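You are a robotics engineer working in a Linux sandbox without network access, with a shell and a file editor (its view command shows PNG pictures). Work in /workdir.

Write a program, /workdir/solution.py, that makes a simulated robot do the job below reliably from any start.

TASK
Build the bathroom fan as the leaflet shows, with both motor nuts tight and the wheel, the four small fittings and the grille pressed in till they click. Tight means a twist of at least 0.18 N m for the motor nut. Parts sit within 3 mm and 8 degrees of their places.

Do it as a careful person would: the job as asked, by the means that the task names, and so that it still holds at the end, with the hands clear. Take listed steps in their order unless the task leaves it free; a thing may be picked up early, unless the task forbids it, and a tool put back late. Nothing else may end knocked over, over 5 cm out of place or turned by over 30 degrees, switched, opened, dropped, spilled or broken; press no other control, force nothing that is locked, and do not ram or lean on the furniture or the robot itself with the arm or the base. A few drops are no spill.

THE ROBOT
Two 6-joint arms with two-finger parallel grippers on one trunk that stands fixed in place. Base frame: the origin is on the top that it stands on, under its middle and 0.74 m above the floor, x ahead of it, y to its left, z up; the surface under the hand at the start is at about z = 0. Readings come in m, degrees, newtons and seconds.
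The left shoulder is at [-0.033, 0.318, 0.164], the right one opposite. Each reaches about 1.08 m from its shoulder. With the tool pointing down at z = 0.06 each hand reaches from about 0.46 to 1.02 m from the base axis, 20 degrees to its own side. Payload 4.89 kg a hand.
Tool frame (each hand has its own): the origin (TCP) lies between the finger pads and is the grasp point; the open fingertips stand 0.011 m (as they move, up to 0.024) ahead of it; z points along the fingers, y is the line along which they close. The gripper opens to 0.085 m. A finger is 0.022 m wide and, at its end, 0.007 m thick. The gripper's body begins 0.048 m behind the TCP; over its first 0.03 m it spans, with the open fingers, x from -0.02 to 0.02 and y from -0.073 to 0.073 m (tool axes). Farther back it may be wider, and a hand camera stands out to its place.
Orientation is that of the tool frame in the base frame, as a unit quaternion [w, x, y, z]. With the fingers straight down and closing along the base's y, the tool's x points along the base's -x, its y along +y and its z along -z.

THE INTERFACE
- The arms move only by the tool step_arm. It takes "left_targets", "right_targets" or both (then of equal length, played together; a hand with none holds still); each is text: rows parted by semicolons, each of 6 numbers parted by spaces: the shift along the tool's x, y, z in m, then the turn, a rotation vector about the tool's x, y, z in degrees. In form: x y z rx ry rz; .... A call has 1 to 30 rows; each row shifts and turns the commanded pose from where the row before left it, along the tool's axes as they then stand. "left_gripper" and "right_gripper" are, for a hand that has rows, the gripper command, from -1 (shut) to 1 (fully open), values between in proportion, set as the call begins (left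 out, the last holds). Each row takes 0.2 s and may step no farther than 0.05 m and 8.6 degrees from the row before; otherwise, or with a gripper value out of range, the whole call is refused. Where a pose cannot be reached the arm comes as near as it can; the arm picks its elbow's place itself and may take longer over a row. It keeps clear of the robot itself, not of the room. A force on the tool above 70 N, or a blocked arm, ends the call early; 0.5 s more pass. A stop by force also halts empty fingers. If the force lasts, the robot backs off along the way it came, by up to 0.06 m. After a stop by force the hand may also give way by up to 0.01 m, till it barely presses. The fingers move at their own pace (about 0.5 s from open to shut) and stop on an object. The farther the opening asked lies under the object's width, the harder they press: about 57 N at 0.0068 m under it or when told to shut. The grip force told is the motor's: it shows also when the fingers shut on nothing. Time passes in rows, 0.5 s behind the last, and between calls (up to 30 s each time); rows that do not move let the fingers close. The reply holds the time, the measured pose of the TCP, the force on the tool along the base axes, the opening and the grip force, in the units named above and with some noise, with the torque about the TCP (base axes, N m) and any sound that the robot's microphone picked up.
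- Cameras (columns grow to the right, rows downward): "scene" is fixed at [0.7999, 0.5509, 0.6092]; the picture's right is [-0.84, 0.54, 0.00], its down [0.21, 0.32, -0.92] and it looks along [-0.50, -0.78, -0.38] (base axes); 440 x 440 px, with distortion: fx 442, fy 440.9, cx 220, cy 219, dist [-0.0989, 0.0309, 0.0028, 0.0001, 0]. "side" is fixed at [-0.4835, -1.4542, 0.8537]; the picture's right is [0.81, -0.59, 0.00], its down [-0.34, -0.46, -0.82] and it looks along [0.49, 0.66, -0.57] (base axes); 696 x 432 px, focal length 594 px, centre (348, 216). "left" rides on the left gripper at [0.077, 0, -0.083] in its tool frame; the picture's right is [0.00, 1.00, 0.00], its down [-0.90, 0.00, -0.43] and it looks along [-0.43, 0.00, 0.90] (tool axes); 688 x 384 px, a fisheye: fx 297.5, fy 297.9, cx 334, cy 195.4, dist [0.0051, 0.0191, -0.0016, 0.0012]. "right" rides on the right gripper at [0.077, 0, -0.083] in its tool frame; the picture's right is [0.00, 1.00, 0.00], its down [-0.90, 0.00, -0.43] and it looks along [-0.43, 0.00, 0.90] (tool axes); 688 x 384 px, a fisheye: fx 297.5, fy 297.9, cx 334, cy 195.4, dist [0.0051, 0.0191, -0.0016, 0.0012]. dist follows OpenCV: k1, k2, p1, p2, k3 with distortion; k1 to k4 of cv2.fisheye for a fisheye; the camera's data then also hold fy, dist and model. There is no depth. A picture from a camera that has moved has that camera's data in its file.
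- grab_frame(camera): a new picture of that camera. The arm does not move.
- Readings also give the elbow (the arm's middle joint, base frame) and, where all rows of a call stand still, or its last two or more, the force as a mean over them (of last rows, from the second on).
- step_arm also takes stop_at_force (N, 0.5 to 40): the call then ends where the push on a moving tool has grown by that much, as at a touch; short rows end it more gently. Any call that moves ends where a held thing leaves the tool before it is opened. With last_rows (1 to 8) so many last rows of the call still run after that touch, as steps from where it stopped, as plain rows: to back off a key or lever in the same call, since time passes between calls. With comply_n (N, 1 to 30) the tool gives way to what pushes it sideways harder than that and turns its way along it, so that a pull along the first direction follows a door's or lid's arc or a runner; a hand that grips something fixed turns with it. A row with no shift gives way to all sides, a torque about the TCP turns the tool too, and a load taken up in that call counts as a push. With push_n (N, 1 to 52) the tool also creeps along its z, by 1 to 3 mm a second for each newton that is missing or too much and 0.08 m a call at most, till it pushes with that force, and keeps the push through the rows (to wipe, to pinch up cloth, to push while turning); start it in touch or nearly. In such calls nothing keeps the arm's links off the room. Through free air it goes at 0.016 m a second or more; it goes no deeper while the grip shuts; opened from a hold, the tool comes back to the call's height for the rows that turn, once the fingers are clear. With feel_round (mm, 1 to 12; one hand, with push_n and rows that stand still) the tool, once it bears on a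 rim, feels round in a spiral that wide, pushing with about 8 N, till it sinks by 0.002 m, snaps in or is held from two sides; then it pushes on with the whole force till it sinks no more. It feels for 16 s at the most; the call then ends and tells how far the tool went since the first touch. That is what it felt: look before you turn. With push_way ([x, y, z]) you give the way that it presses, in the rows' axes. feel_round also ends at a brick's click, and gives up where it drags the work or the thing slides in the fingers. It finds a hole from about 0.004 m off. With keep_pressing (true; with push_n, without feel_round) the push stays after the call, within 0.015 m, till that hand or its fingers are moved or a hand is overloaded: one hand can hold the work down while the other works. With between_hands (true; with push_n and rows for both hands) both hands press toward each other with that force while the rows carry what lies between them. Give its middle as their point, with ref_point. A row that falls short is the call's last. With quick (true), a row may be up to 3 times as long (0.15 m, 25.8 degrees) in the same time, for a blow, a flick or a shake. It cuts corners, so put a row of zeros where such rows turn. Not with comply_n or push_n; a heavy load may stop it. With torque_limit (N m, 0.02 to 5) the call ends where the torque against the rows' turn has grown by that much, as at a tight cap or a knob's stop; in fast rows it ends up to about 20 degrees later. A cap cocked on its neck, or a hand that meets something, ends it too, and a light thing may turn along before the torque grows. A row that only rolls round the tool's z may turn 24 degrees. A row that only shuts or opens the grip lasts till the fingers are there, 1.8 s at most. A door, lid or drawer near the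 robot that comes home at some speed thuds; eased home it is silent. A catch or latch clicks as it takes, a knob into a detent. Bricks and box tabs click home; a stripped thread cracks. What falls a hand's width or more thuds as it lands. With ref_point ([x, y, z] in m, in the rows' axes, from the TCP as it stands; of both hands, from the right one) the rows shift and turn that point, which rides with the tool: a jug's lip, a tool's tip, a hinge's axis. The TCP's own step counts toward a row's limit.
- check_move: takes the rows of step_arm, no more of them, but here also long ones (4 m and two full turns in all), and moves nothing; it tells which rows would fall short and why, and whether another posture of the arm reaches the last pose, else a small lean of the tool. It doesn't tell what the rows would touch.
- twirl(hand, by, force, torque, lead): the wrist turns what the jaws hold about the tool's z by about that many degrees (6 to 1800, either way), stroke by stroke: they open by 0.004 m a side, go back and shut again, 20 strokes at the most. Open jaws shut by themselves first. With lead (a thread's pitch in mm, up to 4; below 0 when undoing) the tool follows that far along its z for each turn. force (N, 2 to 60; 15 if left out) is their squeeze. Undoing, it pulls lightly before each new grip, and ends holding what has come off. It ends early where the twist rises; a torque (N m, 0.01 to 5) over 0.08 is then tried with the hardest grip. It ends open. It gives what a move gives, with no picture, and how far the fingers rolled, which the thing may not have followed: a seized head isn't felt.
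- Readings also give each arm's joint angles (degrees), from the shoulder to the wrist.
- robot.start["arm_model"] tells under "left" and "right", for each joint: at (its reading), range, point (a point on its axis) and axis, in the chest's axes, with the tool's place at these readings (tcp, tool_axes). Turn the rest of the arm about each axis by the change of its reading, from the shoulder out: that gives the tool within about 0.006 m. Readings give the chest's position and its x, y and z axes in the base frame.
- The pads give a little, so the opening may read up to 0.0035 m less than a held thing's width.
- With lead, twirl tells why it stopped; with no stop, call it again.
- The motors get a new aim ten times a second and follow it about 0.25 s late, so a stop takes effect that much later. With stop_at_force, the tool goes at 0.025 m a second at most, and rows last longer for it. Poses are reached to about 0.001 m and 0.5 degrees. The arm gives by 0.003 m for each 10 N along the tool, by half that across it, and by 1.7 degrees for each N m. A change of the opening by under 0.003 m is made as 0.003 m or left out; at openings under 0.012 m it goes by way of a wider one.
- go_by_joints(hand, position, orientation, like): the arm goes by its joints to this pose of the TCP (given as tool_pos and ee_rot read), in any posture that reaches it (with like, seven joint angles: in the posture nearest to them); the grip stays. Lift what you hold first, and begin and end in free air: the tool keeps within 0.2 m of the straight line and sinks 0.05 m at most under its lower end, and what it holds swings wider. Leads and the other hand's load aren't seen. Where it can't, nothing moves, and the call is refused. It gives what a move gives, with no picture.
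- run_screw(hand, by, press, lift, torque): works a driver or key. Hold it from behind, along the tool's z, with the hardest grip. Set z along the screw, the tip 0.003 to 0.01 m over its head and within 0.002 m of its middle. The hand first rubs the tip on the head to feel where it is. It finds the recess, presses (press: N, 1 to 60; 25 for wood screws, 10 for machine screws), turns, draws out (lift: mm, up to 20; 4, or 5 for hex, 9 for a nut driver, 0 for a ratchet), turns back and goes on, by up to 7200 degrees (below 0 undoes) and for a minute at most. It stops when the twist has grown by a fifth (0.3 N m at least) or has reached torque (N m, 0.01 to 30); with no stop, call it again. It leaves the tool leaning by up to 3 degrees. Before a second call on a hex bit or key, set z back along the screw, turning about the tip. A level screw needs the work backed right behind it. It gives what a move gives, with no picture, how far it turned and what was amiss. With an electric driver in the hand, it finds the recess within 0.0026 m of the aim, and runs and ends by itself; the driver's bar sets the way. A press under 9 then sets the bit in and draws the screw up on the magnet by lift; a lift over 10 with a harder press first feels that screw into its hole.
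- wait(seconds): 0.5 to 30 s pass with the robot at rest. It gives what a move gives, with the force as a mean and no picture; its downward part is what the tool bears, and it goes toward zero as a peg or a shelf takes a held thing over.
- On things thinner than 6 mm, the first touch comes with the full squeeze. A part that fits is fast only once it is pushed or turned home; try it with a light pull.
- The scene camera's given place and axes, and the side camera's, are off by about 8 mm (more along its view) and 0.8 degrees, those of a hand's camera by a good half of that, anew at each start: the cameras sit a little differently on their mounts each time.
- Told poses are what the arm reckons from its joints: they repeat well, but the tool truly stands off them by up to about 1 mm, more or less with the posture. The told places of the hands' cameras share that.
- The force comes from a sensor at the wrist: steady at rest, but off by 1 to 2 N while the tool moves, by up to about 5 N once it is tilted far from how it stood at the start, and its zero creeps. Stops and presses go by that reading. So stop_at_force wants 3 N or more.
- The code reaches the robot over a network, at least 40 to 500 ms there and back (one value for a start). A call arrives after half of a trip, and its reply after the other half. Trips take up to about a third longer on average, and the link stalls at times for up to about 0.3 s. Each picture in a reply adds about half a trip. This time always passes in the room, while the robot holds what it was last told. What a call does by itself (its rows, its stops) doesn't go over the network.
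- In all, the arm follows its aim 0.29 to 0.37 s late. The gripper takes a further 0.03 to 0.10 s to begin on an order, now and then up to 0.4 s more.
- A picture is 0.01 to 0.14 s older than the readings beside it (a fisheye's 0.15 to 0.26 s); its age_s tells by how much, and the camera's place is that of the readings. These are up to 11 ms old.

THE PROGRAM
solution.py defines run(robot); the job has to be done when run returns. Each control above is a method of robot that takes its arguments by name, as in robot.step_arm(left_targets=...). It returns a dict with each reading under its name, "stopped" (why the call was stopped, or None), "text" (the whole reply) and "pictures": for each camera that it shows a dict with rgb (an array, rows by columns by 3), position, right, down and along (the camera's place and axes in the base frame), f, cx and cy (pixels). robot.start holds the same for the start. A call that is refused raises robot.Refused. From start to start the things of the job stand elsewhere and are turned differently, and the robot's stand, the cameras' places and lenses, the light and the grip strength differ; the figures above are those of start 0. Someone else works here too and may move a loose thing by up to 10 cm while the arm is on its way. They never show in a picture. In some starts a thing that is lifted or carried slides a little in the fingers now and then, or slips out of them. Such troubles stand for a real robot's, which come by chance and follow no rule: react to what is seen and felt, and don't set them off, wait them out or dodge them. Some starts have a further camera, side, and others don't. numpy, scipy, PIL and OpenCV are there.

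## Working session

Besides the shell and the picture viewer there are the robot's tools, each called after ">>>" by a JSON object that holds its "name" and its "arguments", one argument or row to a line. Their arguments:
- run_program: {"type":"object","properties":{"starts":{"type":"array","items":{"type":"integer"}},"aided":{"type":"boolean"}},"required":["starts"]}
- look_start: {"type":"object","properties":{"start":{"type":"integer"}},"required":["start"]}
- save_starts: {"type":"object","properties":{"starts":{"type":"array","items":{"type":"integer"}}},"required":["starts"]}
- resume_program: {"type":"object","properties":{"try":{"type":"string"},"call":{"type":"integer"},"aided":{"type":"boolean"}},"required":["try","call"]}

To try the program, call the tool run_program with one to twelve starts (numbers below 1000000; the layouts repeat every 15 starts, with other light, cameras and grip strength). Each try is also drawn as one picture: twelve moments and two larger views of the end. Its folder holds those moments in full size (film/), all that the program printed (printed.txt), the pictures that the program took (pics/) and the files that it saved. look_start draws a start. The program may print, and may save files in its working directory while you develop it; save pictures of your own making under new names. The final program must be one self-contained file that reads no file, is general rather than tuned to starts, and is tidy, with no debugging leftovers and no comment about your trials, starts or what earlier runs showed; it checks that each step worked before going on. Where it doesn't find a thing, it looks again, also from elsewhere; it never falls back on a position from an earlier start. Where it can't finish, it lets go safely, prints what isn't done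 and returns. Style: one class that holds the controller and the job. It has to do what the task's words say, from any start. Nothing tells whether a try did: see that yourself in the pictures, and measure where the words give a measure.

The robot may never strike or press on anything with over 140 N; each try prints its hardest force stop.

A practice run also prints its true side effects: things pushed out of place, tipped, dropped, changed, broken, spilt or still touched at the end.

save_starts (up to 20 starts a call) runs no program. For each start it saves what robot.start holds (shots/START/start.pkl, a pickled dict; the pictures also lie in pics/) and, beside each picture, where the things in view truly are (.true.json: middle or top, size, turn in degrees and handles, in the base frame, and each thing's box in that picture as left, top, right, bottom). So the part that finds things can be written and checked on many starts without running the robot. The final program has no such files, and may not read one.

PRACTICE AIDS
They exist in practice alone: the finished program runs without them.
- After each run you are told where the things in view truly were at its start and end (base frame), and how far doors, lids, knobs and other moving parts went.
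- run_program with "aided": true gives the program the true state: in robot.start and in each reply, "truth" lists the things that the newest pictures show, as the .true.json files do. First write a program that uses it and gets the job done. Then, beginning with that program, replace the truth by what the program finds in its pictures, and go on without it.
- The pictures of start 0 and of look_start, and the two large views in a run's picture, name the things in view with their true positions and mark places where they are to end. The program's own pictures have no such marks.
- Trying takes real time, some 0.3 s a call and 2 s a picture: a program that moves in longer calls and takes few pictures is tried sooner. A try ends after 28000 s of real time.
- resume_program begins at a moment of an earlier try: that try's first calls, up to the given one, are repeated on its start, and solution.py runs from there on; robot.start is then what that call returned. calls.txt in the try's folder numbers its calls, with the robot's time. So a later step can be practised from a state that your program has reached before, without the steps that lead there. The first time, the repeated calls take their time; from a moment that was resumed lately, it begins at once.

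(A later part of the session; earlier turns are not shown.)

```bash
cd /workdir && cat src/d_vision.py
```

```text
    # ---- seeing

    def snapshot(self):
        """A picture from the right hand, with the colour cast taken out and the fingers and their load marked."""
        time.sleep(0.3)
        picture = self.call('grab_frame', camera='right')['pictures']['right']
        told = camera_pose(picture)
        view = Record(image=picture['rgb'].astype(np.float32), told=told, tool=told @ inv(self.eye), gap=self.gap(),
                      centre=np.array([picture['cx'], picture['cy']]), focal=np.array([picture['f'], picture['fy']]),
                      lens=np.r_[picture['dist'][::-1], 1], load=None)
        if self.held:
            model = self.models[self.held.name]
            view.load = carry(inv(self.held.grip), model.corners + 0.003 * np.sign(model.corners - model.centre))
        self.mount_camera(view)
        if self.tint is None:
            pixels = project(view, bench_grid(0.004, 0))
            table = sample(view.image, pixels)[sample(view.clear, pixels) > 0.99]
            table = table[table[:, 0] > 1.3 * table[:, 2]]
            self.tint = np.float32(WOOD / np.median(table / table[:, 1:2], axis=0) / np.median(table[:, 1]))
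        view.image *= self.tint
        view.shades = shade(cv2.GaussianBlur(view.image, (0, 0), 0.7))
        return view

    def mount_camera(self, view):
        view.pose = view.told @ self.mounting
        height, width = view.image.shape[:2]
        lit = cv2.blur(view.image.max(axis=2), (5, 5)) > 6
        count, labels = cv2.connectedComponents(1 - lit.astype(np.uint8))
        corners = labels[[0, 0, -1, -1], [0, -1, 0, -1]]
        clear = np.uint8(~np.isin(labels, corners[corners > 0]))
        clear = cv2.erode(clear, np.ones((13, 13)), borderValue=0)
        for piece in hand_pieces(round(view.gap, 3))[:11] + [view.load] * (view.load is not None):
            hull = cv2.convexHull(project(view, carry(view.tool, piece)).round().astype(np.int32))
            cv2.fillConvexPoly(clear, hull, 0)
            cv2.polylines(clear, [hull], True, 0, 7)
        view.clear = clear.astype(np.float32)

    def remount(self, mounting, views):
        self.mounting = mounting
        for view in views:
            self.mount_camera(view)

    def scene(self, *without):
        return [(self.models[name], pose) for name, pose in self.where.items() if name not in without]

    def fit(self, name, pose, views, slack, spans=(6, 4, 2.5, 2), axes=np.eye(3), calibrate=False):
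        """Moves a model onto the edges in the views. Slack holds how far it is likely to be off: shifts
        along the axes in mm and turns about them in degrees. Returns the pose, the count of the model's
        edge points in view and the share of them that the pictures bear out."""
        model, others = self.models[name], self.scene(name)
        scale = np.r_[slack, CAMERA_SLACK if calibrate else np.zeros(6)] * np.tile(np.repeat([0.001, np.pi / 180], 3), 2)
        total = np.zeros(12)
        for span in spans:
            middle, terms = carry(pose, model.centre), []
            for view in views:
                edges = expected_edges(view, model, pose, others)
                if len(edges.points) < 8:
                    continue
                pull = np.stack([((project(view, edges.points + 1e-5 * axis) - edges.pixels) * edges.normals).sum(axis=1)
                                 for axis in np.eye(3)], axis=1) / 1e-5
                camera = view.pose[:3, :3]
                rates = np.hstack([pull @ axes, np.cross(edges.points - middle, pull) @ axes, -pull @ camera,
                                   -np.cross(edges.points - view.pose[:3, 3], pull) @ camera]) * scale
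                terms.append((rates, *match_edges(view, edges, span), edges.leeway))
            if not terms:
                return Record(pose=pose, count=0, share=0.0)
            (rates, offsets, weights, leeway), step = map(np.concatenate, zip(*terms)), np.zeros(12)
            for _ in range(8):
                trust = rates.T * weights / (1 + ((offsets - rates @ step) / (0.25 * span)) ** 2)
                step = np.linalg.solve(trust @ rates + 4 * np.eye(12), trust @ offsets - 4 * total)
            total += step
            share = np.mean((abs(offsets - rates @ step) < leeway) * np.minimum(3 * weights, 1))
            step *= scale
            pose = shift(*(middle + axes @ step[:3])) @ turn(*np.degrees(axes @ step[3:6])) @ shift(*-middle) @ pose
            if calibrate:
                self.remount(self.mounting @ shift(*step[6:9]) @ turn(*np.degrees(step[9:])), views)
        return Record(pose=pose, count=len(offsets), share=share)

    def centre(self, name):
        return carry(self.where[name], self.models[name].centre)

    def floor_under(self, name, point):
        """The height of what a thing at this point rests on."""
        if kind_of(name) in ('housing', 'board'):
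            return 0.0
        below = render(self.scene(name), np.add(point, (0, 0, 0.004)), np.array([[0, 0, -1.0]]))
        return max(0.0, point[2] + 0.004 - below.depth[0])

    def views_of(self, name, point, views):
        """The few views that show most of a thing at this point, the best first."""
        model = self.models[name]
        points = point + np.vstack([model.corners - model.centre, (model.corners - model.centre) / 2])

        def worth(view):
            shown = sample(view.clear, project(view, points)[None]).mean()
            return shown ** 2 / norm(points.mean(axis=0) - view.pose[:3, 3]) ** 2
        ranked = sorted(views, key=worth, reverse=True)
        return [view for view in ranked[:3] if worth(view) >= 0.25 * worth(ranked[0])]

    def seeds(self, name, views):
        """Places where the views show the thing's colour and nothing known accounts for it, best first."""
        model, scene = self.models[name], self.scene(name)
        grid = bench_grid(np.sqrt(model.size[0] * model.size[1]) / 9, model.centre[2])
        origins = np.array([view.pose[:3, 3] for view in views])
        rays = unit(grid - origins[:, None, None])
        pixels = [project(view, grid) for view in views]
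        worth = np.array([sample(view.clear, seen) > 0.99 for view, seen in zip(views, pixels)]) * (-rays[..., 2] - 0.5)
        steep, gains = (worth > 0) & (worth >= np.sort(worth, axis=0)[-2:].min(axis=0)), np.zeros(worth.shape)
        for number, view in enumerate(views):
            shades = sample(view.shades, pixels[number])
            like = likeness(shades, shade(np.multiply(model.colour, 0.85)))
            some = steep[number] & (like > 0.15)
            known = render(scene, origins[number], rays[number][some])
            explained = likeness(shades[some], shade(known.colour * known.light[:, None])) * (known.owner >= 0)
            gains[number][some] = like[some] * (1 - explained)
        best, gain = (worth + gains).argmax(axis=0), gains.sum(axis=0) / np.maximum(steep.sum(axis=0), 1)
        strength = cv2.GaussianBlur(gain, (0, 0), 2.8) - 0.8 * cv2.GaussianBlur(gain, (0, 0), 7)
        peaks = np.argwhere(((strength == cv2.dilate(strength, np.ones((7, 7)))) & (strength > 0.04))[1:-1, 1:-1]) + 1
        points = []
        for peak in sorted(map(tuple, peaks), key=lambda peak: -strength[peak]):
            origin, ray = origins[best[peak]], rays[best[peak]][peak]
            floor = max(0, origin[2] + ray[2] * render(scene, origin, ray[None]).depth[0]) if model.radius < 0.03 else 0
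            points.append(origin + ray * (floor + model.centre[2] - origin[2]) / ray[2])
        return points

    def sweep(self, name, point, views):
        """Tries the model at rest round a point, every way up and every way round. Returns the poses
        whose edges suit the views best."""
        model, tried = self.models[name], []
        step, floor = 0.001 + model.radius / 28, self.floor_under(name, point)
        moves = np.array(list(itertools.product(np.arange(-8, 9) * step, np.arange(-8, 9) * step, [0])))
        flows = [grain(view.image, max(1, 0.5 * step * view.focal[0] / norm(point - view.pose[:3, 3]))) for view in views]
        for rest in model.rests:
            period = max(model.period, 1) if abs(rest[2, 2]) > 0.5 else 360
            for yaw in range(0, period, 15 if model.radius < 0.07 else 6):
                pose = at_rest(model, shift(*point) @ turn(z=yaw) @ rest @ shift(*-model.centre), floor)
                merit, count = np.zeros(len(moves)), 20
                for view, flow in zip(views, flows):
                    edges = expected_edges(view, model, pose, [])
                    if len(edges.points):
                        every = len(edges.points) // 150 + 1
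                        across, down = edges.normals[::every].T
                        seen = sample(flow, project(view, edges.points[::every] + moves[:, None]))
                        merit += every * (seen[..., 0] @ (across ** 2 - down ** 2) + seen[..., 1] @ (2 * across * down))
                        count += len(edges.points)
                tried.append((merit.max() / count, shift(*moves[merit.argmax()]) @ pose))
        chosen = []
        for _, pose in sorted(tried, key=lambda item: -item[0]):
            if len(chosen) < 6 and all(norm(turn_of(inv(pose) @ other)) > 35 for other in chosen):
                chosen.append(pose)
        return chosen

    def colour_match(self, name, pose, views):
        """How well the views have the model's colours where it would show."""
        model, marks = self.models[name], [[0]]
        for view in views:
            outline = project(view, carry(pose, model.corners))
            pixels = np.dstack(np.meshgrid(*np.linspace(outline.min(axis=0), outline.max(axis=0), 36).T))
            seen = render([(model, pose)] + self.scene(name), view.pose[:3, 3], sight(view, pixels).reshape(-1, 3))
            shown = (seen.owner == 0) & (sample(view.clear, pixels).ravel() > 0.99)
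            marks.append(likeness(sample(view.shades, pixels).reshape(-1, 3), shade(seen.colour * seen.light[:, None]))[shown])
        return np.hstack(marks).mean()

    def rate(self, name, found, views):
        """Adds to a fit its merit, for its edges and colours, and the weight of the evidence behind that."""
        colours = 0.6 if name in BOARDS else self.colour_match(name, found.pose, views)
        found.merit = found.share * min(1, colours / 0.4) + 0.2 * (colours - 0.6) - 0.05 * (tilt_of(found.pose) > 135)
        found.weight = found.count * (found.merit - 0.5)
        return found

    def appraise(self, name, pose, views):
        """Fits a thing that lies loose: flat if that suits the views, and else leaning on something."""
        model = self.models[name]
        spans = (8, 6, 4, 2.5, 2) if model.radius > 0.05 else (5, 3.5, 2.5, 2)
        flat = at_rest(model, pose, self.floor_under(name, carry(pose, model.centre)))
        found = self.fit(name, flat, views, (5, 5, 0, 0, 0, 8), spans)
        if 0.3 < found.share < 0.8 and len(views) > 1 and name in STEPS:
            loose = self.fit(name, pose, views, (5, 5, 5, 25, 25, 25), (6, 5, 4, 3, 2.5)).pose
            touching = raised(loose, -self.gaps(carry(loose, wireframe(model, model.centre, 0.003)[0]), 0.02, name).min())
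            leaning = self.fit(name, touching, views, (3, 3, 0.5, 8, 8, 8), (4, 3, 2.5, 2))
            lying = at_rest(model, leaning.pose, carry(flat, model.corners)[:, 2].min())
            leaning.pose, leaning.share = respun(model, leaning.pose), leaning.share - 0.08
            distance, angle = apart(lying, leaning.pose)
            if leaning.share > found.share and (angle > 10 or distance > 0.004):
                found = leaning
        middle = carry(found.pose, model.centre)
        for other, place in self.where.items():
            rival = other != name and (name in BOARDS) == (other in BOARDS)
            if rival and distances(self.models[other], carry(inv(place), [middle])).min() < 0.3 * min(model.size):
                found.share = 0.0
        return self.rate(name, found, views)

    def find(self, name, views, points=None):
        """Looks for a thing in the views, at the given points or wherever its colour shows. Notes its place
        and returns the merit of that."""
        self.where.pop(name, None)
        best = Record(merit=0.0)
        for point in [*(self.seeds(name, views) if points is None else points)[:6], None]:
            if point is None and best.merit > 0.4:
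                point = carry(best.pose, self.models[name].centre)
            if point is not None and best.merit < 0.75:
                near = self.views_of(name, point, views)
                options = [self.appraise(name, guess, near) for guess in self.sweep(name, point, near[:2])]
                best = max(best, max(options, key=lambda option: option.weight), key=lambda option: option.merit)
        if best.merit > 0.6:
            self.where[name] = best.pose
        return best.merit

    def viewpoint(self, point, yaw, lean, distance):
        """A tool pose, high enough to travel, from which the camera looks at a point."""
        tool = hanging(point, yaw, lean) @ shift(0.34 * distance - 0.077, 0, 0.083 - 0.94 * distance)
        return self.way_up(tool)

    def look_at(self, point, yaw, distance, lean=15):
        """Takes a picture of a point, looking as nearly toward yaw as the arm allows."""
        choices = itertools.product(range(-180, 180, 30), (lean, 35, 50))
        for aside, slant in sorted(choices, key=lambda choice: abs(choice[0]) + 2 * choice[1]):
            tool = self.viewpoint(point, yaw + aside, slant, distance)
            if self.strain(tool) < np.inf and self.in_reach(tool):
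                self.travel(tool, opening=None if self.held else WIDEST)
                return self.snapshot()
        raise RuntimeError('no view of that place is within reach')

    def look_round(self, aside=0):
        return [self.look_at((x, y, 0), yaw + aside, 0.31) for x, y, yaw in SURVEY]

    def look_into_housing(self):
        middle = self.centre('housing')
        return [self.look_at(middle, self.polar(middle)[0] + aside, distance, lean)
                for aside, distance, lean in ((70, 0.21, 15), (-20, 0.25, 0), (-100, 0.2, 20), (-170, 0.22, 5))]

    def calibrate(self, views):
        """Finds the housing and, with it, how the camera truly sits on the hand. Returns the close views taken."""
        for point in self.seeds('housing', views)[:3]:
            near, options = self.views_of('housing', point, views), []
            for guess in self.sweep('housing', point, near[:2]):
                self.remount(np.eye(4), near)
                options.append((self.fit('housing', guess, near[:1], (10, 10, 0, 0, 0, 5), (10, 7, 4, 3, 2), calibrate=True),
                                self.mounting))
            found, mounting = max(options, key=lambda option: option[0].share)
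            if found.share > 0.6:
                self.where['housing'] = found.pose
                self.remount(mounting, views)
                close = self.look_into_housing()
                found = self.fit('housing', found.pose, close, (10, 10, 0, 0, 0, 5), (14, 10, 7, 4, 3, 2, 2), calibrate=True)
                if found.share > 0.6:
                    self.where['housing'] = found.pose
                    self.remount(self.mounting, views)
                    return close
                del self.where['housing']
        self.remount(np.eye(4), views)
        return []

    def take_stock(self, views):
        """Finds the boards, by what lies on them, and then the parts that are still loose, the larger first."""
        loose = {*BOARDS, *STEPS} - set(self.fitted)
        for name in sorted(loose, key=lambda name: (-self.models[name].radius, name)):
            known = self.where.get(name)
            points = [] if known is None else [self.centre(name)]
            points += self.seeds('grille', views)[:3] + self.seeds('motor', views) if name in BOARDS else self.seeds(name, views)
            if self.find(name, views, points) <= 0.6 and known is not None:
                self.where[name] = known

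    def survey(self):
        """Finds all things, looking again from other sides while any is missing."""
        for aside in (0, 50, -50):
            views = self.look_round(aside)
            views += self.find_housing() if 'housing' in self.where else self.calibrate(views)
            if 'housing' in self.where:
                self.take_stock(views)
            if all(name in self.where or name in self.fitted for name in self.models):
                return
        if 'housing' not in self.where:
            raise RuntimeError('the housing is not to be seen')

    def follow_housing(self, views):
        """Fits the housing where it was, and tells whether it still is there or close by."""
        for slack, spans in ((3, (6, 4, 2.5, 2)), (10, (24, 16, 10, 6, 4, 2.5, 2))):
            found = self.fit('housing', self.where['housing'], views, (slack, slack, 0, 0, 0, slack), spans)
            self.trace('housing', found.share, found.pose)
            if found.share > 0.5:
                self.where['housing'] = found.pose
                return True
        return False

    def find_housing(self):
        """Looks for the housing afresh, and returns the views taken of it."""
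        views, old = self.look_into_housing(), self.where['housing']
        if self.follow_housing(views) or 'grille' in self.where and self.centre('grille')[2] > 0.07:
            return views
        if self.find('housing', views + self.look_round()) < 0.6:
            self.where['housing'] = old
        views = self.look_into_housing()
        self.follow_housing(views)
        return views

    def check_load(self, view, slack):
        """Measures how the held thing sits in the fingers. Slack is how far it may have slid along the pads,
        level and downward, in mm."""
        name, view = self.held.name, Record(**{**vars(view), 'load': None})
        self.mount_camera(view)
        pose, axes = view.tool @ inv(self.held.grip), turn(z=yaw_of(view.tool))[:3, :3]
        found = self.fit(name, pose, [view], (slack[0], 0.6, slack[1], 0.5, 0.5, 0.5), (12, 8, 5, 3, 2), axes)
        self.trace('load', found.share, found.pose)
        if found.share < 0.7:
            turned = self.fit(name, pose, [view], (4, 0.7, 4, 0.5, 15, 0.5), (16, 12, 8, 5, 3, 2), axes)
            self.trace('load', turned.share, turned.pose)
            if turned.share > found.share + 0.15:
                found = turned
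        if found.share < 0.35:
            self.held.direct = False
        else:
            self.held.grip = inv(found.pose) @ view.tool

    def seat(self, name):
        return self.where['housing'] @ STEPS[name].seat

    def entered(self, name):
        """Whether a part, where it was last seen, has gone in at its seat."""
        offset = inv(self.seat(name)) @ self.where[name]
        return norm(offset[:2, 3]) < 0.004 and offset[2, 3] < STEPS[name].lodged and tilt_of(offset) < 20

    def look_for(self, name, last):
        """Searches for a part that is not where it was: round its last place, in the housing, then everywhere."""
        def closer_looks(points):
            for point in points:
                yaw = self.polar(point)[0]
                yield [self.look_at(point * (1, 1, 0), yaw + aside, 0.24) for aside in (30, -50)]

        views = []
        self.where.pop(name, None)
        for fresh in itertools.chain(closer_looks([last]), (look() for look in (self.find_housing, self.look_round))):
            views += fresh
            merit = self.find(name, views)
            seat = raised(self.seat(name), STEPS[name].lodged / 3)
            near = self.views_of(name, carry(seat, self.models[name].centre), views)
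            seated = self.rate(name, self.fit(name, seat, near, (1.5, 1.5, 4, 0, 0, 2), (8, 6, 4, 3, 2)), near)
            self.trace(name + ' sought', merit, self.where.get(name))
            self.trace(name + ' seated', seated.merit, seated.pose)
            if seated.merit > max(merit, 0.65):
                self.where[name] = seated.pose
            if name in self.where:
                return
        for fresh in closer_looks(self.seeds(name, views)[:4]):
            if self.find(name, fresh) > 0.6:
                return
        raise RuntimeError('it is not to be seen')
```

```bash
cd /workdir && cat src/e_plan.py
```

```text
    # ---- planning

    def gaps(self, points, within, *without):
        """The least distances from the points to the table, to the bench's surroundings and to each near part."""
        x, y, z = points.T
        gaps = [z.min(), np.minimum(0.9 * (0.52 + 0.5 * z - x), np.maximum(0.03 - y, z - 0.16)).min()]
        for model, pose in self.scene(*without):
            local = carry(inv(pose), points[z < carry(pose, model.corners)[:, 2].max() + within])
            local = local[(abs(local - model.centre) < model.size / 2 + within).all(axis=1)]
            if len(local):
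                gaps += list(distances(model, local).min(axis=1))
        return np.array(gaps)

    def crowding(self, tool, opening, *without, way=(0, 0, 1)):
        """What it costs that the hand comes near things on its way down to this pose."""
        cost, points = 0.0, carry(tool, hand_points(opening))
        for back in (0, 0.012, 0.03, 0.06):
            gaps = 1000 * self.gaps(points + np.multiply(way, back), 0.005, *without)
            if gaps.min() < 0.7:
                return np.inf
            cost = max(cost, (np.maximum(5 - gaps, 0) ** 2).sum() / 4)
        return cost

    def strain(self, tool):
        """What the arm's posture costs at this pose. Forearm and hand must keep off the arm's own shoulder."""
        angles = self.posture(tool)
        if angles is None or self.posture(self.swung_out(tool)) is None:
            return np.inf
        joints = self.forward(angles)[1]
        shoulder, hand = joints[1] - joints[0], carry(tool, hand_points(0.03)[::20]) - joints[0]
        hand -= np.outer(np.clip(hand @ shoulder / (shoulder @ shoulder), 0, 1), shoulder)
        room = min(norm(np.maximum(joints[3] - joints[0], (-1, -1, 0))) - 0.153, norm(hand, axis=1).min() - 0.08)
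        if room < 0 or self.gaps(joints[3:], 0.07).min() < 0.062:
            return np.inf
        return (angles[5] / 70) ** 2 + 300 * max(0, 0.02 - room)

    def effort(self, tool):
        """What it costs to lean the hand like this, to turn it there and to repeat what has gone wrong."""
        repeats = sum(distance < 0.06 and angle < 25 for distance, angle in (apart(tool, other) for other in self.shunned))
        return (180 - tilt_of(tool)) ** 2 / 300 + 30 * abs(tool[2, 1]) + apart(self.aim, tool)[1] / 60 + 8 * repeats

    def holds(self, name, purpose):
        """The ways, with their costs, to hold a thing as it lies. The purpose is to carry it to its 'seat', to
        'stand' it nearer to upright on a bare patch, or to lay it 'aside' there as it is."""
        model, job, pose, holds = self.models[name], STEPS[name], self.where[name], []
        sides = zip(range(0, 360, 90 if model.period else 15), itertools.cycle(job.widths))
        direct = purpose == 'seat'
        leans = range(-180, 180, 5) if not direct else [0] if kind_of(name) == 'nut' else range(-20, 25, 5)
        rolls = not model.period and 45 < tilt_of(pose) < 135
        highest = (self.centre(name)[2] if rolls else carry(pose, model.corners)[:, 2].max()) - 0.004
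        flat = turn(*turn_of(at_rest(model, pose, 0)))
        for (yaw, width), lean in itertools.product(sides, leans):
            grip = hanging(job.handle, yaw, lean) @ shift(z=job.bite - fingertip(width))
            halfway = turn(y=-90 * np.sign(lean)) @ turn(z=-yaw)
            stand = flat if purpose == 'aside' else halfway if tilt_of(pose) > 135 else turn()
            if not (width and workable(pose @ grip) and workable(stand @ grip)):
                continue
            for rest in (stand, pose):
                lack = carry(rest, model.corners)[:, 2].min() + 0.002 - pad_corners(rest @ grip, width)[0, 2]
                grip = shift(*(max(lack, 0) * rest[2, :3])) @ grip
            cost = self.effort(pose @ grip) + (180 - tilt_of(stand @ grip)) ** 2 / (10 if direct else 300)
            for lift, room in itertools.product((0, 0.003, 0.006), (0.012, 0.006)):
                tool = raised(pose @ grip, lift)
                if pad_corners(tool, width)[0, 2] < highest:
                    way = -tool[:3, 2] if self.polar(tool[:3, 3])[1] < 0.2 else np.array([0, 0, 1])
                    holds.append((cost + 1500 * lift + 300 * (0.012 - room), Record(
                        name=name, tool=tool, grip=inv(pose) @ tool, way=way, width=width, opening=width + room,
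                        origin=pose, stand=stand, direct=direct, tried=False, firm=kind_of(name) != 'mount')))
        return holds

    def seat_poses(self, name):
        return [(0, self.seat(name) @ turn(z=spin)) for spin in range(0, 360, self.models[name].period or 15)]

    def spare_spots(self, name, near):
        """Bare, level places with their costs, where a thing could be set down and taken up again."""
        grid, sky, need = bench_grid(0.004, 0), np.array([0.3, -0.6, 100]), self.models[name].radius + 0.008
        rays = unit(grid - sky).reshape(-1, 3)
        grid[..., 2] = np.maximum(sky[2] + rays[:, 2] * render(self.scene(name), sky, rays).depth, 0).reshape(grid.shape[:2])
        level = (grid[..., 2] < 0.007) & (cv2.morphologyEx(grid[..., 2], cv2.MORPH_GRADIENT, np.ones((3, 3))) < 0.002)
        room = 0.004 * cv2.distanceTransform(np.pad(level, 1).astype(np.uint8), cv2.DIST_L2, 5)[1:-1, 1:-1]
        past_housing = norm((grid + near)[..., :2] / 2 - self.where['housing'][:2, 3], axis=2) < 0.17
        cost = 20 * norm(grid - near, axis=2) + 150 * np.maximum(need + 0.02 - room, 0) + 5 * past_housing
        cost[(room < need) | (abs(norm(grid[..., :2] - self.arm.foot, axis=2) - 0.45) > 0.17)] = np.inf
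        spots = []
        while len(spots) < 6 and cost.min() < np.inf:
            best = np.unravel_index(cost.argmin(), cost.shape)
            spots.append((cost[best], grid[best]))
            cost[norm(grid - grid[best], axis=2) < 0.045] = np.inf
        return spots

    def spare_poses(self, hold, spots):
        """Poses on the spots, with their costs. A thing that is laid down needs room at its top end, from
        where it is taken next; one that is upright may also go back to where it was."""
        model, poses = self.models[hold.name], [(20, hold.origin)] * int(tilt_of(hold.origin) < 3 and self.held is hold)
        for (cost, point), yaw in itertools.product(spots, range(0, 360, 30)):
            pose = shift(*point) @ turn(z=yaw) @ hold.stand @ shift(*-model.centre)
            pose = raised(pose, point[2] - carry(pose, model.corners)[:, 2].min())
            if 45 < tilt_of(pose) < 135:
                tool = hanging(carry(pose, STEPS[hold.name].handle) + (0, 0, 0.016), bearing(pose[:3, 2]), 45)
                cost += self.hardship(tool, hold.opening, hold.name)
            poses.append((cost, pose))
        return poses

    def hardship(self, tool, opening, *without, way=(0, 0, 1)):
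        cost = self.crowding(tool, opening, *without, way=way)
        return cost + (cost < np.inf and self.strain(tool))

    def best_reach(self, options, opening, name, load=None):
        """The best of some (cost, tool pose) options at a part that the hand can come down to, or None."""
        options = [(cost + self.effort(tool) / 2, tool) for cost, tool in options]
        tools = itertools.islice(cheapest_first(options, lambda tool: self.hardship(tool, opening, name)), 12)
        return next((tool for tool in tools if self.in_reach(tool, load=load)), None)

    def placing(self, hold, poses):
        """The best of some (cost, pose) options to which a held part can be brought, or None."""
        tool = self.best_reach([(cost, pose @ hold.grip) for cost, pose in poses], hold.width + 0.008, hold.name, hold)
        return None if tool is None else tool @ inv(hold.grip)

    def pressing(self, name):
        """A tool pose with both fingertips on top of a part that is fully home."""
        job, seat, options = STEPS[name], self.seat(name), []
        top = carry(seat, (*job.handle[:2], job.top))
        for yaw, lean in itertools.product(yaw_of(self.aim) + np.arange(0, 360, 15), range(0, 25, 5)):
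            corners = pad_corners(hanging((0, 0, 0), yaw, lean), job.spread)
            tool = hanging(top - (corners[0] if lean else corners.mean(axis=0)), yaw, lean)
            breadth = 1 / (abs(tool[:3, 1] @ seat[:3, :3]) / self.models[name].size).max()
            options.append((lean + 3000 * max(0, job.spread + 0.012 - breadth), tool))
        tool = self.best_reach(options, job.spread, name)
        if tool is None:
            raise RuntimeError('there is no room to press it')
        return tool

    def plan(self, name):
        """A hold on a thing from which it can go to its seat, or failing that to a better place to take it from."""
        for purpose in ('seat', 'stand') if tilt_of(self.where[name]) < 3 else ('stand', 'aside'):
            spots, refused = purpose == 'seat' or self.spare_spots(name, self.centre(name)), []
            for hold in cheapest_first(self.holds(name, purpose), lambda one: self.hardship(one.tool, one.opening, way=one.way)):
                if len(refused) > 30:
                    break
                if all(apart(hold.tool, other)[1] > 3 for other in refused):
                    poses = self.seat_poses(name) if hold.direct else self.spare_poses(hold, spots)
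                    if self.in_reach(hold.tool, hold.way, hold) and self.placing(hold, poses) is not None:
                        hold.hover = shift(*(HOVER * hold.way)) @ hold.tool
                        return hold
                    refused.append(hold.tool)
        raise RuntimeError('there is no room to take it')
```

```bash
cd /workdir && cat src/f_job.py; cat build.py; cat dev/base.py dev/j.py
```

```text
    # ---- the job

    def approach(self, name):
        """Brings the open hand over a part, as seen afresh from there, and returns the hold to take."""
        views, hold = [], self.plan(name)
        for _ in range(5):
            self.travel(hold.hover, hold.way, opening=hold.opening)
            views.append(self.snapshot())
            place, tilt = self.centre(name), tilt_of(self.where[name])
            merit = self.find(name, views, [place])
            self.trace(name, merit, self.where.get(name))
            if len(views) == 1 and (merit < 0.75 or abs(tilt_of(self.where[name]) - tilt) > 20):
                views.append(self.look_at(place, yaw_of(self.aim) + 70, 0.2))
                merit = self.find(name, views, [place, *self.seeds(name, views)[:2]])
                self.trace(name, merit, self.where.get(name))
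            if name not in self.where:
                raise RuntimeError('it is no longer there')
            hold = self.plan(name)
            distance, angle = apart(self.aim, hold.hover)
            if distance < 0.008 and angle < 12:
                return hold
        raise RuntimeError('it does not keep still')

    def take(self, name):
        hold = self.approach(name)
        self.move(hold.hover, opening=hold.opening)
        self.settle(hold.hover, 0.001)
        if self.go(hold.tool, stop_at_force=6) and apart(self.tool(), hold.tool)[0] > 0.0025:
            self.shunned.append(hold.tool)
            raise RuntimeError('the fingers met something on their way down')
        self.settle(hold.tool, 0.001)
        self.go(opening=hold.width - (0.008 if hold.firm else 0.0037))
        del self.where[name]
        if abs(self.gap() - hold.width) < 0.004 and self.reading['right_grasp_force'] > 3:
            self.held = hold
            self.check_load(self.snapshot(), (3, 0.5))
            if not self.go(shift(*0.008 * hold.way) @ self.aim, stop_at_force=12):
                self.rise()
                return
        self.held = None
        self.go(opening=hold.opening)
        self.shunned.append(hold.tool)
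        raise RuntimeError('it does not come away in the fingers')

    def let_go(self):
        hold, self.held = self.held, None
        self.where[hold.name] = self.tool() @ inv(hold.grip)
        self.go(self.tool(), opening=hold.width + 0.008)

    def set_down(self):
        """Stands the held part on a bare patch."""
        hold = self.held
        pose = self.placing(hold, self.spare_poses(hold, self.spare_spots(hold.name, self.aim[:3, 3] * (1, 1, 0))))
        if pose is None:
            raise RuntimeError('there is no room to set it down')
        tool = pose @ hold.grip
        self.travel(raised(tool, 0.025))
        self.go(raised(tool, -0.006), stop_at_force=3.5)
        if self.aim[2, 3] > tool[2, 3] + 0.01:
            self.shunned.append(tool)
            raise RuntimeError('something is in the way of setting it down')
        self.let_go()
        self.where[hold.name] = respun(self.models[hold.name], pose)
        self.rise()

    def insert(self, name):
        """Carries the held part to its seat, lowers it in and lets go. The collar is first set against the wall."""
        job, hold = STEPS[name], self.held
        pose = self.placing(hold, self.seat_poses(name))
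        if pose is None:
            hold.direct = False
            raise RuntimeError('this grip does not suit its seat')
        seat = inv(self.where['housing']) @ pose

        def tool_at(height, outward=0.005 * (name == 'collar')):
            return self.where['housing'] @ shift(x=outward) @ raised(seat, height) @ hold.grip

        def left():
            return (self.tool() @ inv(hold.grip))[2, 3] - job.seat[2, 3]

        self.travel(self.way_up(tool_at(0)))
        for lower in (False, True):
            if lower and self.go(tool_at(job.travel + 0.007), stop_at_force=7):
                raise RuntimeError('it met something above its seat')
            view = self.snapshot()
            self.check_load(view, (0.8, 2.5))
            if not hold.direct:
                raise RuntimeError('it sits askew in the fingers')
            if name != 'grille' and not self.follow_housing([view]):
                raise RuntimeError('the housing has moved')
        self.settle(tool_at(job.travel + 0.006))
        self.heard = ''
        goal = tool_at(-0.003)
        if name == 'collar':
            self.go(tool_at(job.travel + 0.006, -0.0025), stop_at_force=3)
            self.go(shift(*0.001 * self.where['housing'][:3, 0]) @ self.aim)
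            goal = raised(self.aim, goal[2, 3] - self.aim[2, 3])
        self.go(goal, stop_at_force=5)
        if left() > 0.003:
            self.push(9)
        sank = left() < job.lodged or 'sank' in self.push(20 if hold.firm else 9, 3, feel_round=4)
        self.trace('left', left(), None)
        if left() > job.lodged + 0.002 * sank:
            raise RuntimeError('it does not find its way in')
        self.let_go()

    def twist_home(self):
        """Turns the gripped nut by small steps and tells whether the twist has risen to what is needed."""
        rest, twists = self.reading['right_ft_torque'][2], [0.0]
        self.go(opening=0)
        while len(twists) < 25 and self.wrist() < 165 and (len(twists) < 12 or twists[-1] > 0.08):
            self.roll(3 if twists[-1] > 0.1 else 7)
            twists.append(self.reading['right_ft_torque'][2] - rest)
            if twists[-1] > TIGHT + 0.04 or min(twists[-3:]) > TIGHT:
                return True
        return False

    def tighten(self, name):
        """Runs a nut down its stud, stroke by stroke, till it is tight."""
        job, nut, stopped = STEPS[name], self.where[name], None
        width = job.widths[0]

        def round_nut(yaw):
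            point = carry(self.seat(name), job.handle) + (0, 0, fingertip(width) - job.bite)
            return hanging(point + (0, 0, max(0, nut[2, 3] - job.seat[2, 3] - 0.0005)), yaw)

        if apart(self.aim, round_nut(yaw_of(self.aim)))[0] > 0.006:
            tool = round_nut(self.polar(nut[:3, 3])[0])
            self.travel(raised(tool, 0.02), opening=width + 0.008)
            if self.go(tool, stop_at_force=6):
                raise RuntimeError('the fingers do not get round it')
        for _ in range(16):
            if not stopped or self.wrist() > 40:
                self.roll(-160 - self.wrist())
            self.settle(round_nut(yaw_of(self.aim)), 0.001)
            before = self.wrist()
            tight = stopped and self.twist_home()
            if not tight:
                self.go(opening=width - 0.003)
                if self.reading['right_grasp_force'] < 3:
                    raise RuntimeError('it is not on its stud')
                stopped = self.roll(160 - self.wrist(), torque_limit=0.09)
            nut = raised(nut, (before - self.wrist()) / 360000)
            self.go(opening=width + 0.005)
            if tight:
                self.where[name] = self.seat(name)
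                return
        raise RuntimeError('it does not come tight')

    def press(self, name):
        """Sets the fingertips on a part and presses it home."""
        job, tool = STEPS[name], self.pressing(name)
        above = raised(tool, max(0, self.where[name][2, 3] - job.seat[2, 3]) + 0.008)
        if apart(self.aim, above)[1] < 25 and apart(self.aim, above)[0] < 0.05:
            self.move(raised(self.aim, above[2, 3] - self.aim[2, 3] + 0.003), above)
            self.go(opening=job.spread)
        else:
            self.travel(above, opening=job.spread)
        self.settle(above, 0.001)
        if not self.go(raised(tool, -0.005), stop_at_force=5):
            raise RuntimeError('it is not on its seat')
        self.trace('touch', self.tool()[2, 3] - tool[2, 3], None)
        if self.tool()[2, 3] - tool[2, 3] > job.lodged + 0.001:
            raise RuntimeError('it stands on the rim of its seat')
        for force in (25, 40, 52) if job.clicks else (15,):
            if force < 30 or 'snap' not in self.heard:
                self.push(force, 5)
        height = self.tool()[2, 3] - tool[2, 3]
        self.trace('pressed', height, None)
        self.rise()
        if abs(height) > 0.0025 or (job.clicks and 'snap' not in self.heard):
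            raise RuntimeError('it has not gone home')

    def join(self, name):
        """From now on the part belongs to the housing's model."""
        housing = self.models['housing']
        parts = [moved(part, STEPS[name].seat[:3, 3]) for part in self.models[name].parts]
        self.models['housing'] = solid(housing.parts + parts, housing.colour, housing.period)
        del self.where[name]
        self.fitted.append(name)

    def put_in(self, name):
        """Carries a step through from wherever it stands. A part that lies badly is first set down anew."""
        for _ in range(5):
            if not self.held and not self.entered(name):
                if name == 'grille':
                    self.find_housing()
                self.take(name)
            if not self.held or self.held.direct:
                break
            self.set_down()
        else:
            raise RuntimeError('no grip on it suits its seat')
        if self.held:
            self.insert(name)
        if kind_of(name) == 'nut':
            self.tighten(name)
        self.press(name)
        self.join(name)

    def back_off(self):
        """Rises from the work, leaving behind what will not come along."""
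        if self.go(self.way_up(self.aim, self.way), stop_at_force=15) and self.held:
            self.let_go()
        self.rise()

    def recover(self, name, mishaps):
        """Backs off after a mishap and looks how things stand. One grip gets two goes at the seat."""
        last = self.centre(name) if name in self.where else self.tool()[:3, 3]
        self.back_off()
        if self.held and (self.held.tried or not self.held.direct or name == 'grille'):
            self.set_down()
        elif self.held:
            self.held.tried = True
            self.find_housing()
        elif mishaps % 3:
            self.look_for(name, last)
        else:
            self.where.pop(name, None)
            self.survey()
            self.look_for(name, self.centre(name) if name in self.where else last)

    def install(self, name):
        """Does one step of the leaflet, trying again after a mishap, and tells whether it is done."""
        self.shunned, self.heard = [], ''
        for mishaps in range(10):
            try:
                if mishaps or name not in self.where:
                    self.recover(name, mishaps)
                self.put_in(name)
                return True
            except (RuntimeError, self.robot.Refused) as trouble:
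                print(f'{name}: {trouble}')
                self.trace(name + ' TROUBLE ' + str(trouble), 0, None)
        return False

    def clear_hand(self):
        """Puts down whatever is still held and lifts the open hand well off the work."""
        with contextlib.suppress(RuntimeError, self.robot.Refused):
            self.back_off()
            if self.held:
                self.set_down()
        with contextlib.suppress(RuntimeError, self.robot.Refused):
            if self.held:
                self.go(raised(self.aim, -self.aim[2, 3]), stop_at_force=4)
                self.let_go()
        self.go(raised(self.way_up(self.aim, self.way), 0.06))
        self.go(opening=WIDEST)

    def build(self):
        try:
            self.park_left_hand()
            self.survey()
            for name in STEPS:
                if not self.install(name):
                    break
        except (RuntimeError, self.robot.Refused) as trouble:
            print(trouble)
        finally:
            self.clear_hand()
        undone = [name for name in STEPS if name not in self.fitted]
        print('Not done: ' + ', '.join(undone) if undone else 'The fan is built.')
import sys,glob,pickle,base64,re,types
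s=''.join(open(f).read() for f in sorted(glob.glob('/workdir/src/*.py')))
if len(sys.argv)>1:
    s+='\n\n'+open('/workdir/dev/base.py').read()
    for a in sys.argv[1:]:
        if a[0]=='@':
            run,n=a[1:].split(':');rep=[x[2] for x in pickle.load(open(glob.glob(f'/workdir/runs/{run}*/shots.pkl')[0],'rb')) if int(x[0])<=int(n) and 'state' in x[2]][-1]
            rep={k:v for k,v in rep.items() if k in('state','arm_model','chest position')}
            s+='\n\nSTATE=pickle.loads(__import__("base64").b64decode(%r))\n'%base64.b64encode(pickle.dumps(rep))
        else: s+='\n\n'+(open(f'/workdir/dev/{a}.py').read() if '=' not in a else a+'\n')
open('/workdir/solution.py','w').write(s)
compile(s,'solution.py','exec')
import pickle, time, traceback, re
def f3(v, k=1000, n=1): return '[' + ' '.join('%.*f' % (n, x * k) for x in np.ravel(v)) + ']'
def fp(T): return 'None' if T is None else f3(T[:3, 3]) + ' yaw %.1f z%s' % (yaw_of(T), f3(T[:3, 2], 1, 2))
KNOWN = re.compile(r'^(time_s|left_|right_|chest|right joints|left joints|truth|stops so far)')
class Spy:
    def __init__(s, robot):
        s.r = robot; s.start = robot.start; s.Refused = robot.Refused; s.n = 0; s.shots = []; s.last = {k: v for k, v in robot.start.items() if k not in ('pictures', 'truth')}; s.truth = robot.start.get('truth'); s.f = open('log.txt', 'w')
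    def log(s, *a): print(*a, file=s.f, flush=True)
    def __getattr__(s, name):
        def f(**kw):
            r = getattr(s.r, name)(**kw); s.n += 1
            if r.get('truth'): s.truth = r['truth']
            if name == 'grab_frame':
                s.shots.append((str(s.n), r['pictures'][kw['camera']], {**s.last, **{k: v for k, v in r.items() if k != 'pictures'}}))
                s.log(s.n, 'pic', kw['camera'], list(r) if len(s.shots) == 1 else ''); return r
            if name == 'check_move':
                s.log(s.n, 'check', r['text'][:150]); return r
            s.last = {**s.last, **{k: v for k, v in r.items() if k not in ('pictures', 'truth')}}
            h = kw.get('hand') or ('left' if 'left_targets' in kw else 'right')
            o = {k: (round(v, 3) if isinstance(v, float) else v) for k, v in kw.items() if not k.endswith('targets') and k != 'hand'}
            w, x, y, z = r[h + '_ee_rot']; T = shift(*r[h + '_tool_pos']); T[:3, :3] = Rotation.from_quat([x, y, z, w]).as_matrix()
            extra = [l.replace("the force on the tool changed by as much as was asked; the commanded pose now lies on the row\x27s line, as far along as the tool got","TOUCH") for l in r['text'].split('\n') if not KNOWN.match(l)]
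            s.log(s.n, 't%.0f' % r['time_s'], h[0].upper(), name if name != 'step_arm' else 'x%d' % (kw[h + '_targets'].count(';') + 1), o or '', fp(T), 'F', f3(r[h + '_ft_force'], 1), 'Tz %.2f' % r[h + '_ft_torque'][2],
                  'g %.1f/%.0f' % (r[h + '_finger_gap'] * 1000, r[h + '_grasp_force']), *extra)
            return r
        return f
    def save(s): pickle.dump(s.shots, open('shots.pkl', 'wb'))
def run(robot):
    spy = Spy(robot)
    try: main(spy)
    except Exception:
        spy.log(traceback.format_exc()); print(traceback.format_exc()[-600:])
    finally: spy.save()
KIND={'fan housing':'housing','motor mount':'mount','fan motor':'motor','duct collar':'collar','motor nut':'nut','motor capacitor':'capacitor','blower wheel':'wheel','fan grille':'grille','fan receptacle':'receptacle','cable gland':'gland','humidity sensor':'sensor','fan parts board':'board','fan grille board':'board'}
def main(r):
    class B(FanBuilder):
        def trace(b,what,value,pose):
            name=b.held.name if what=='load' else what.replace(' seated','').replace(' sought','');extra=''
            if pose is not None and name in b.models:
                m=MODELS[kind_of(name)];c=carry(pose,m.centre);extra=f3(c)+' tilt %.0f yaw %.1f'%(tilt_of(pose),bearing(pose[:3,0]))
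                if what=='load': extra+=' slid '+f3(carry(inv(b.tool()),c)-carry(inv(b.held.grip),m.centre))
                T=[t for t in r.truth or [] if KIND.get(t['name'])==kind_of(name)]
                if T: t=min(T,key=lambda t:norm(c-t['centre']));extra+=' | err '+f3(c-t['centre'])+' tilt %s yaw %s'%(t.get('tilt'),t['yaw'])
            r.log('   >>',what,'%.4g'%value,extra)
        def snapshot(b):
            v=FanBuilder.snapshot(b);r.shots[-1][2]['state']=dict(eye=b.eye,mounting=b.mounting,tint=b.tint,where=dict(b.where),fitted=list(b.fitted),held=b.held and dict(vars(b.held)));return v
        def survey(b):
            FanBuilder.survey(b)
            for n in b.models:
                if n in b.where: b.trace(n,0,b.where[n])
                elif n not in b.fitted: r.log('   >> MISSING',n);print('missing',n)
        def install(b,name):
            r.log('=====',name,'cpu %.0f'%time.process_time());r.save()
            return FanBuilder.install(b,name) and name!=globals().get('UNTIL')
    S=globals().get('STATE')
    if S:
        r.start={**{k:v for k,v in S.items() if k!='state'},**r.start};r.last={**r.start,**r.last};r.last.pop('pictures',0);r.last.pop('truth',0)
    if S: r.start['pictures']={'right':dict(position=[0,0,0],right=[1,0,0],down=[0,1,0],along=[0,0,1])}
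    b=B(r)
    if S:
        st=S['state'];b.eye=st['eye'];b.mounting=st['mounting'];b.tint=st['tint'];b.where=st['where'];b.held=st['held'] and Record(**st['held'])
        for n in st['fitted']+globals().get('DONE',[]):
            b.where.pop(n,0);b.fitted.append(n);b.models['housing']=solid(b.models['housing'].parts+[moved(p,STEPS[n].seat[:3,3]) for p in b.models[n].parts],GREY,360)
        if 'experiment' in globals(): return experiment(b,r)
        for n in globals().get('ONLY',STEPS):
            if n not in b.fitted and not b.install(n): break
        print('fitted:',b.fitted)
    elif 'ORDER' in globals():
        b.park_left_hand();b.survey()
        for n in ORDER:
            if not b.install(n) and b.held: b.set_down()
        print('not fitted:',[n for n in STEPS if n not in b.fitted])
    else: b.build()
```

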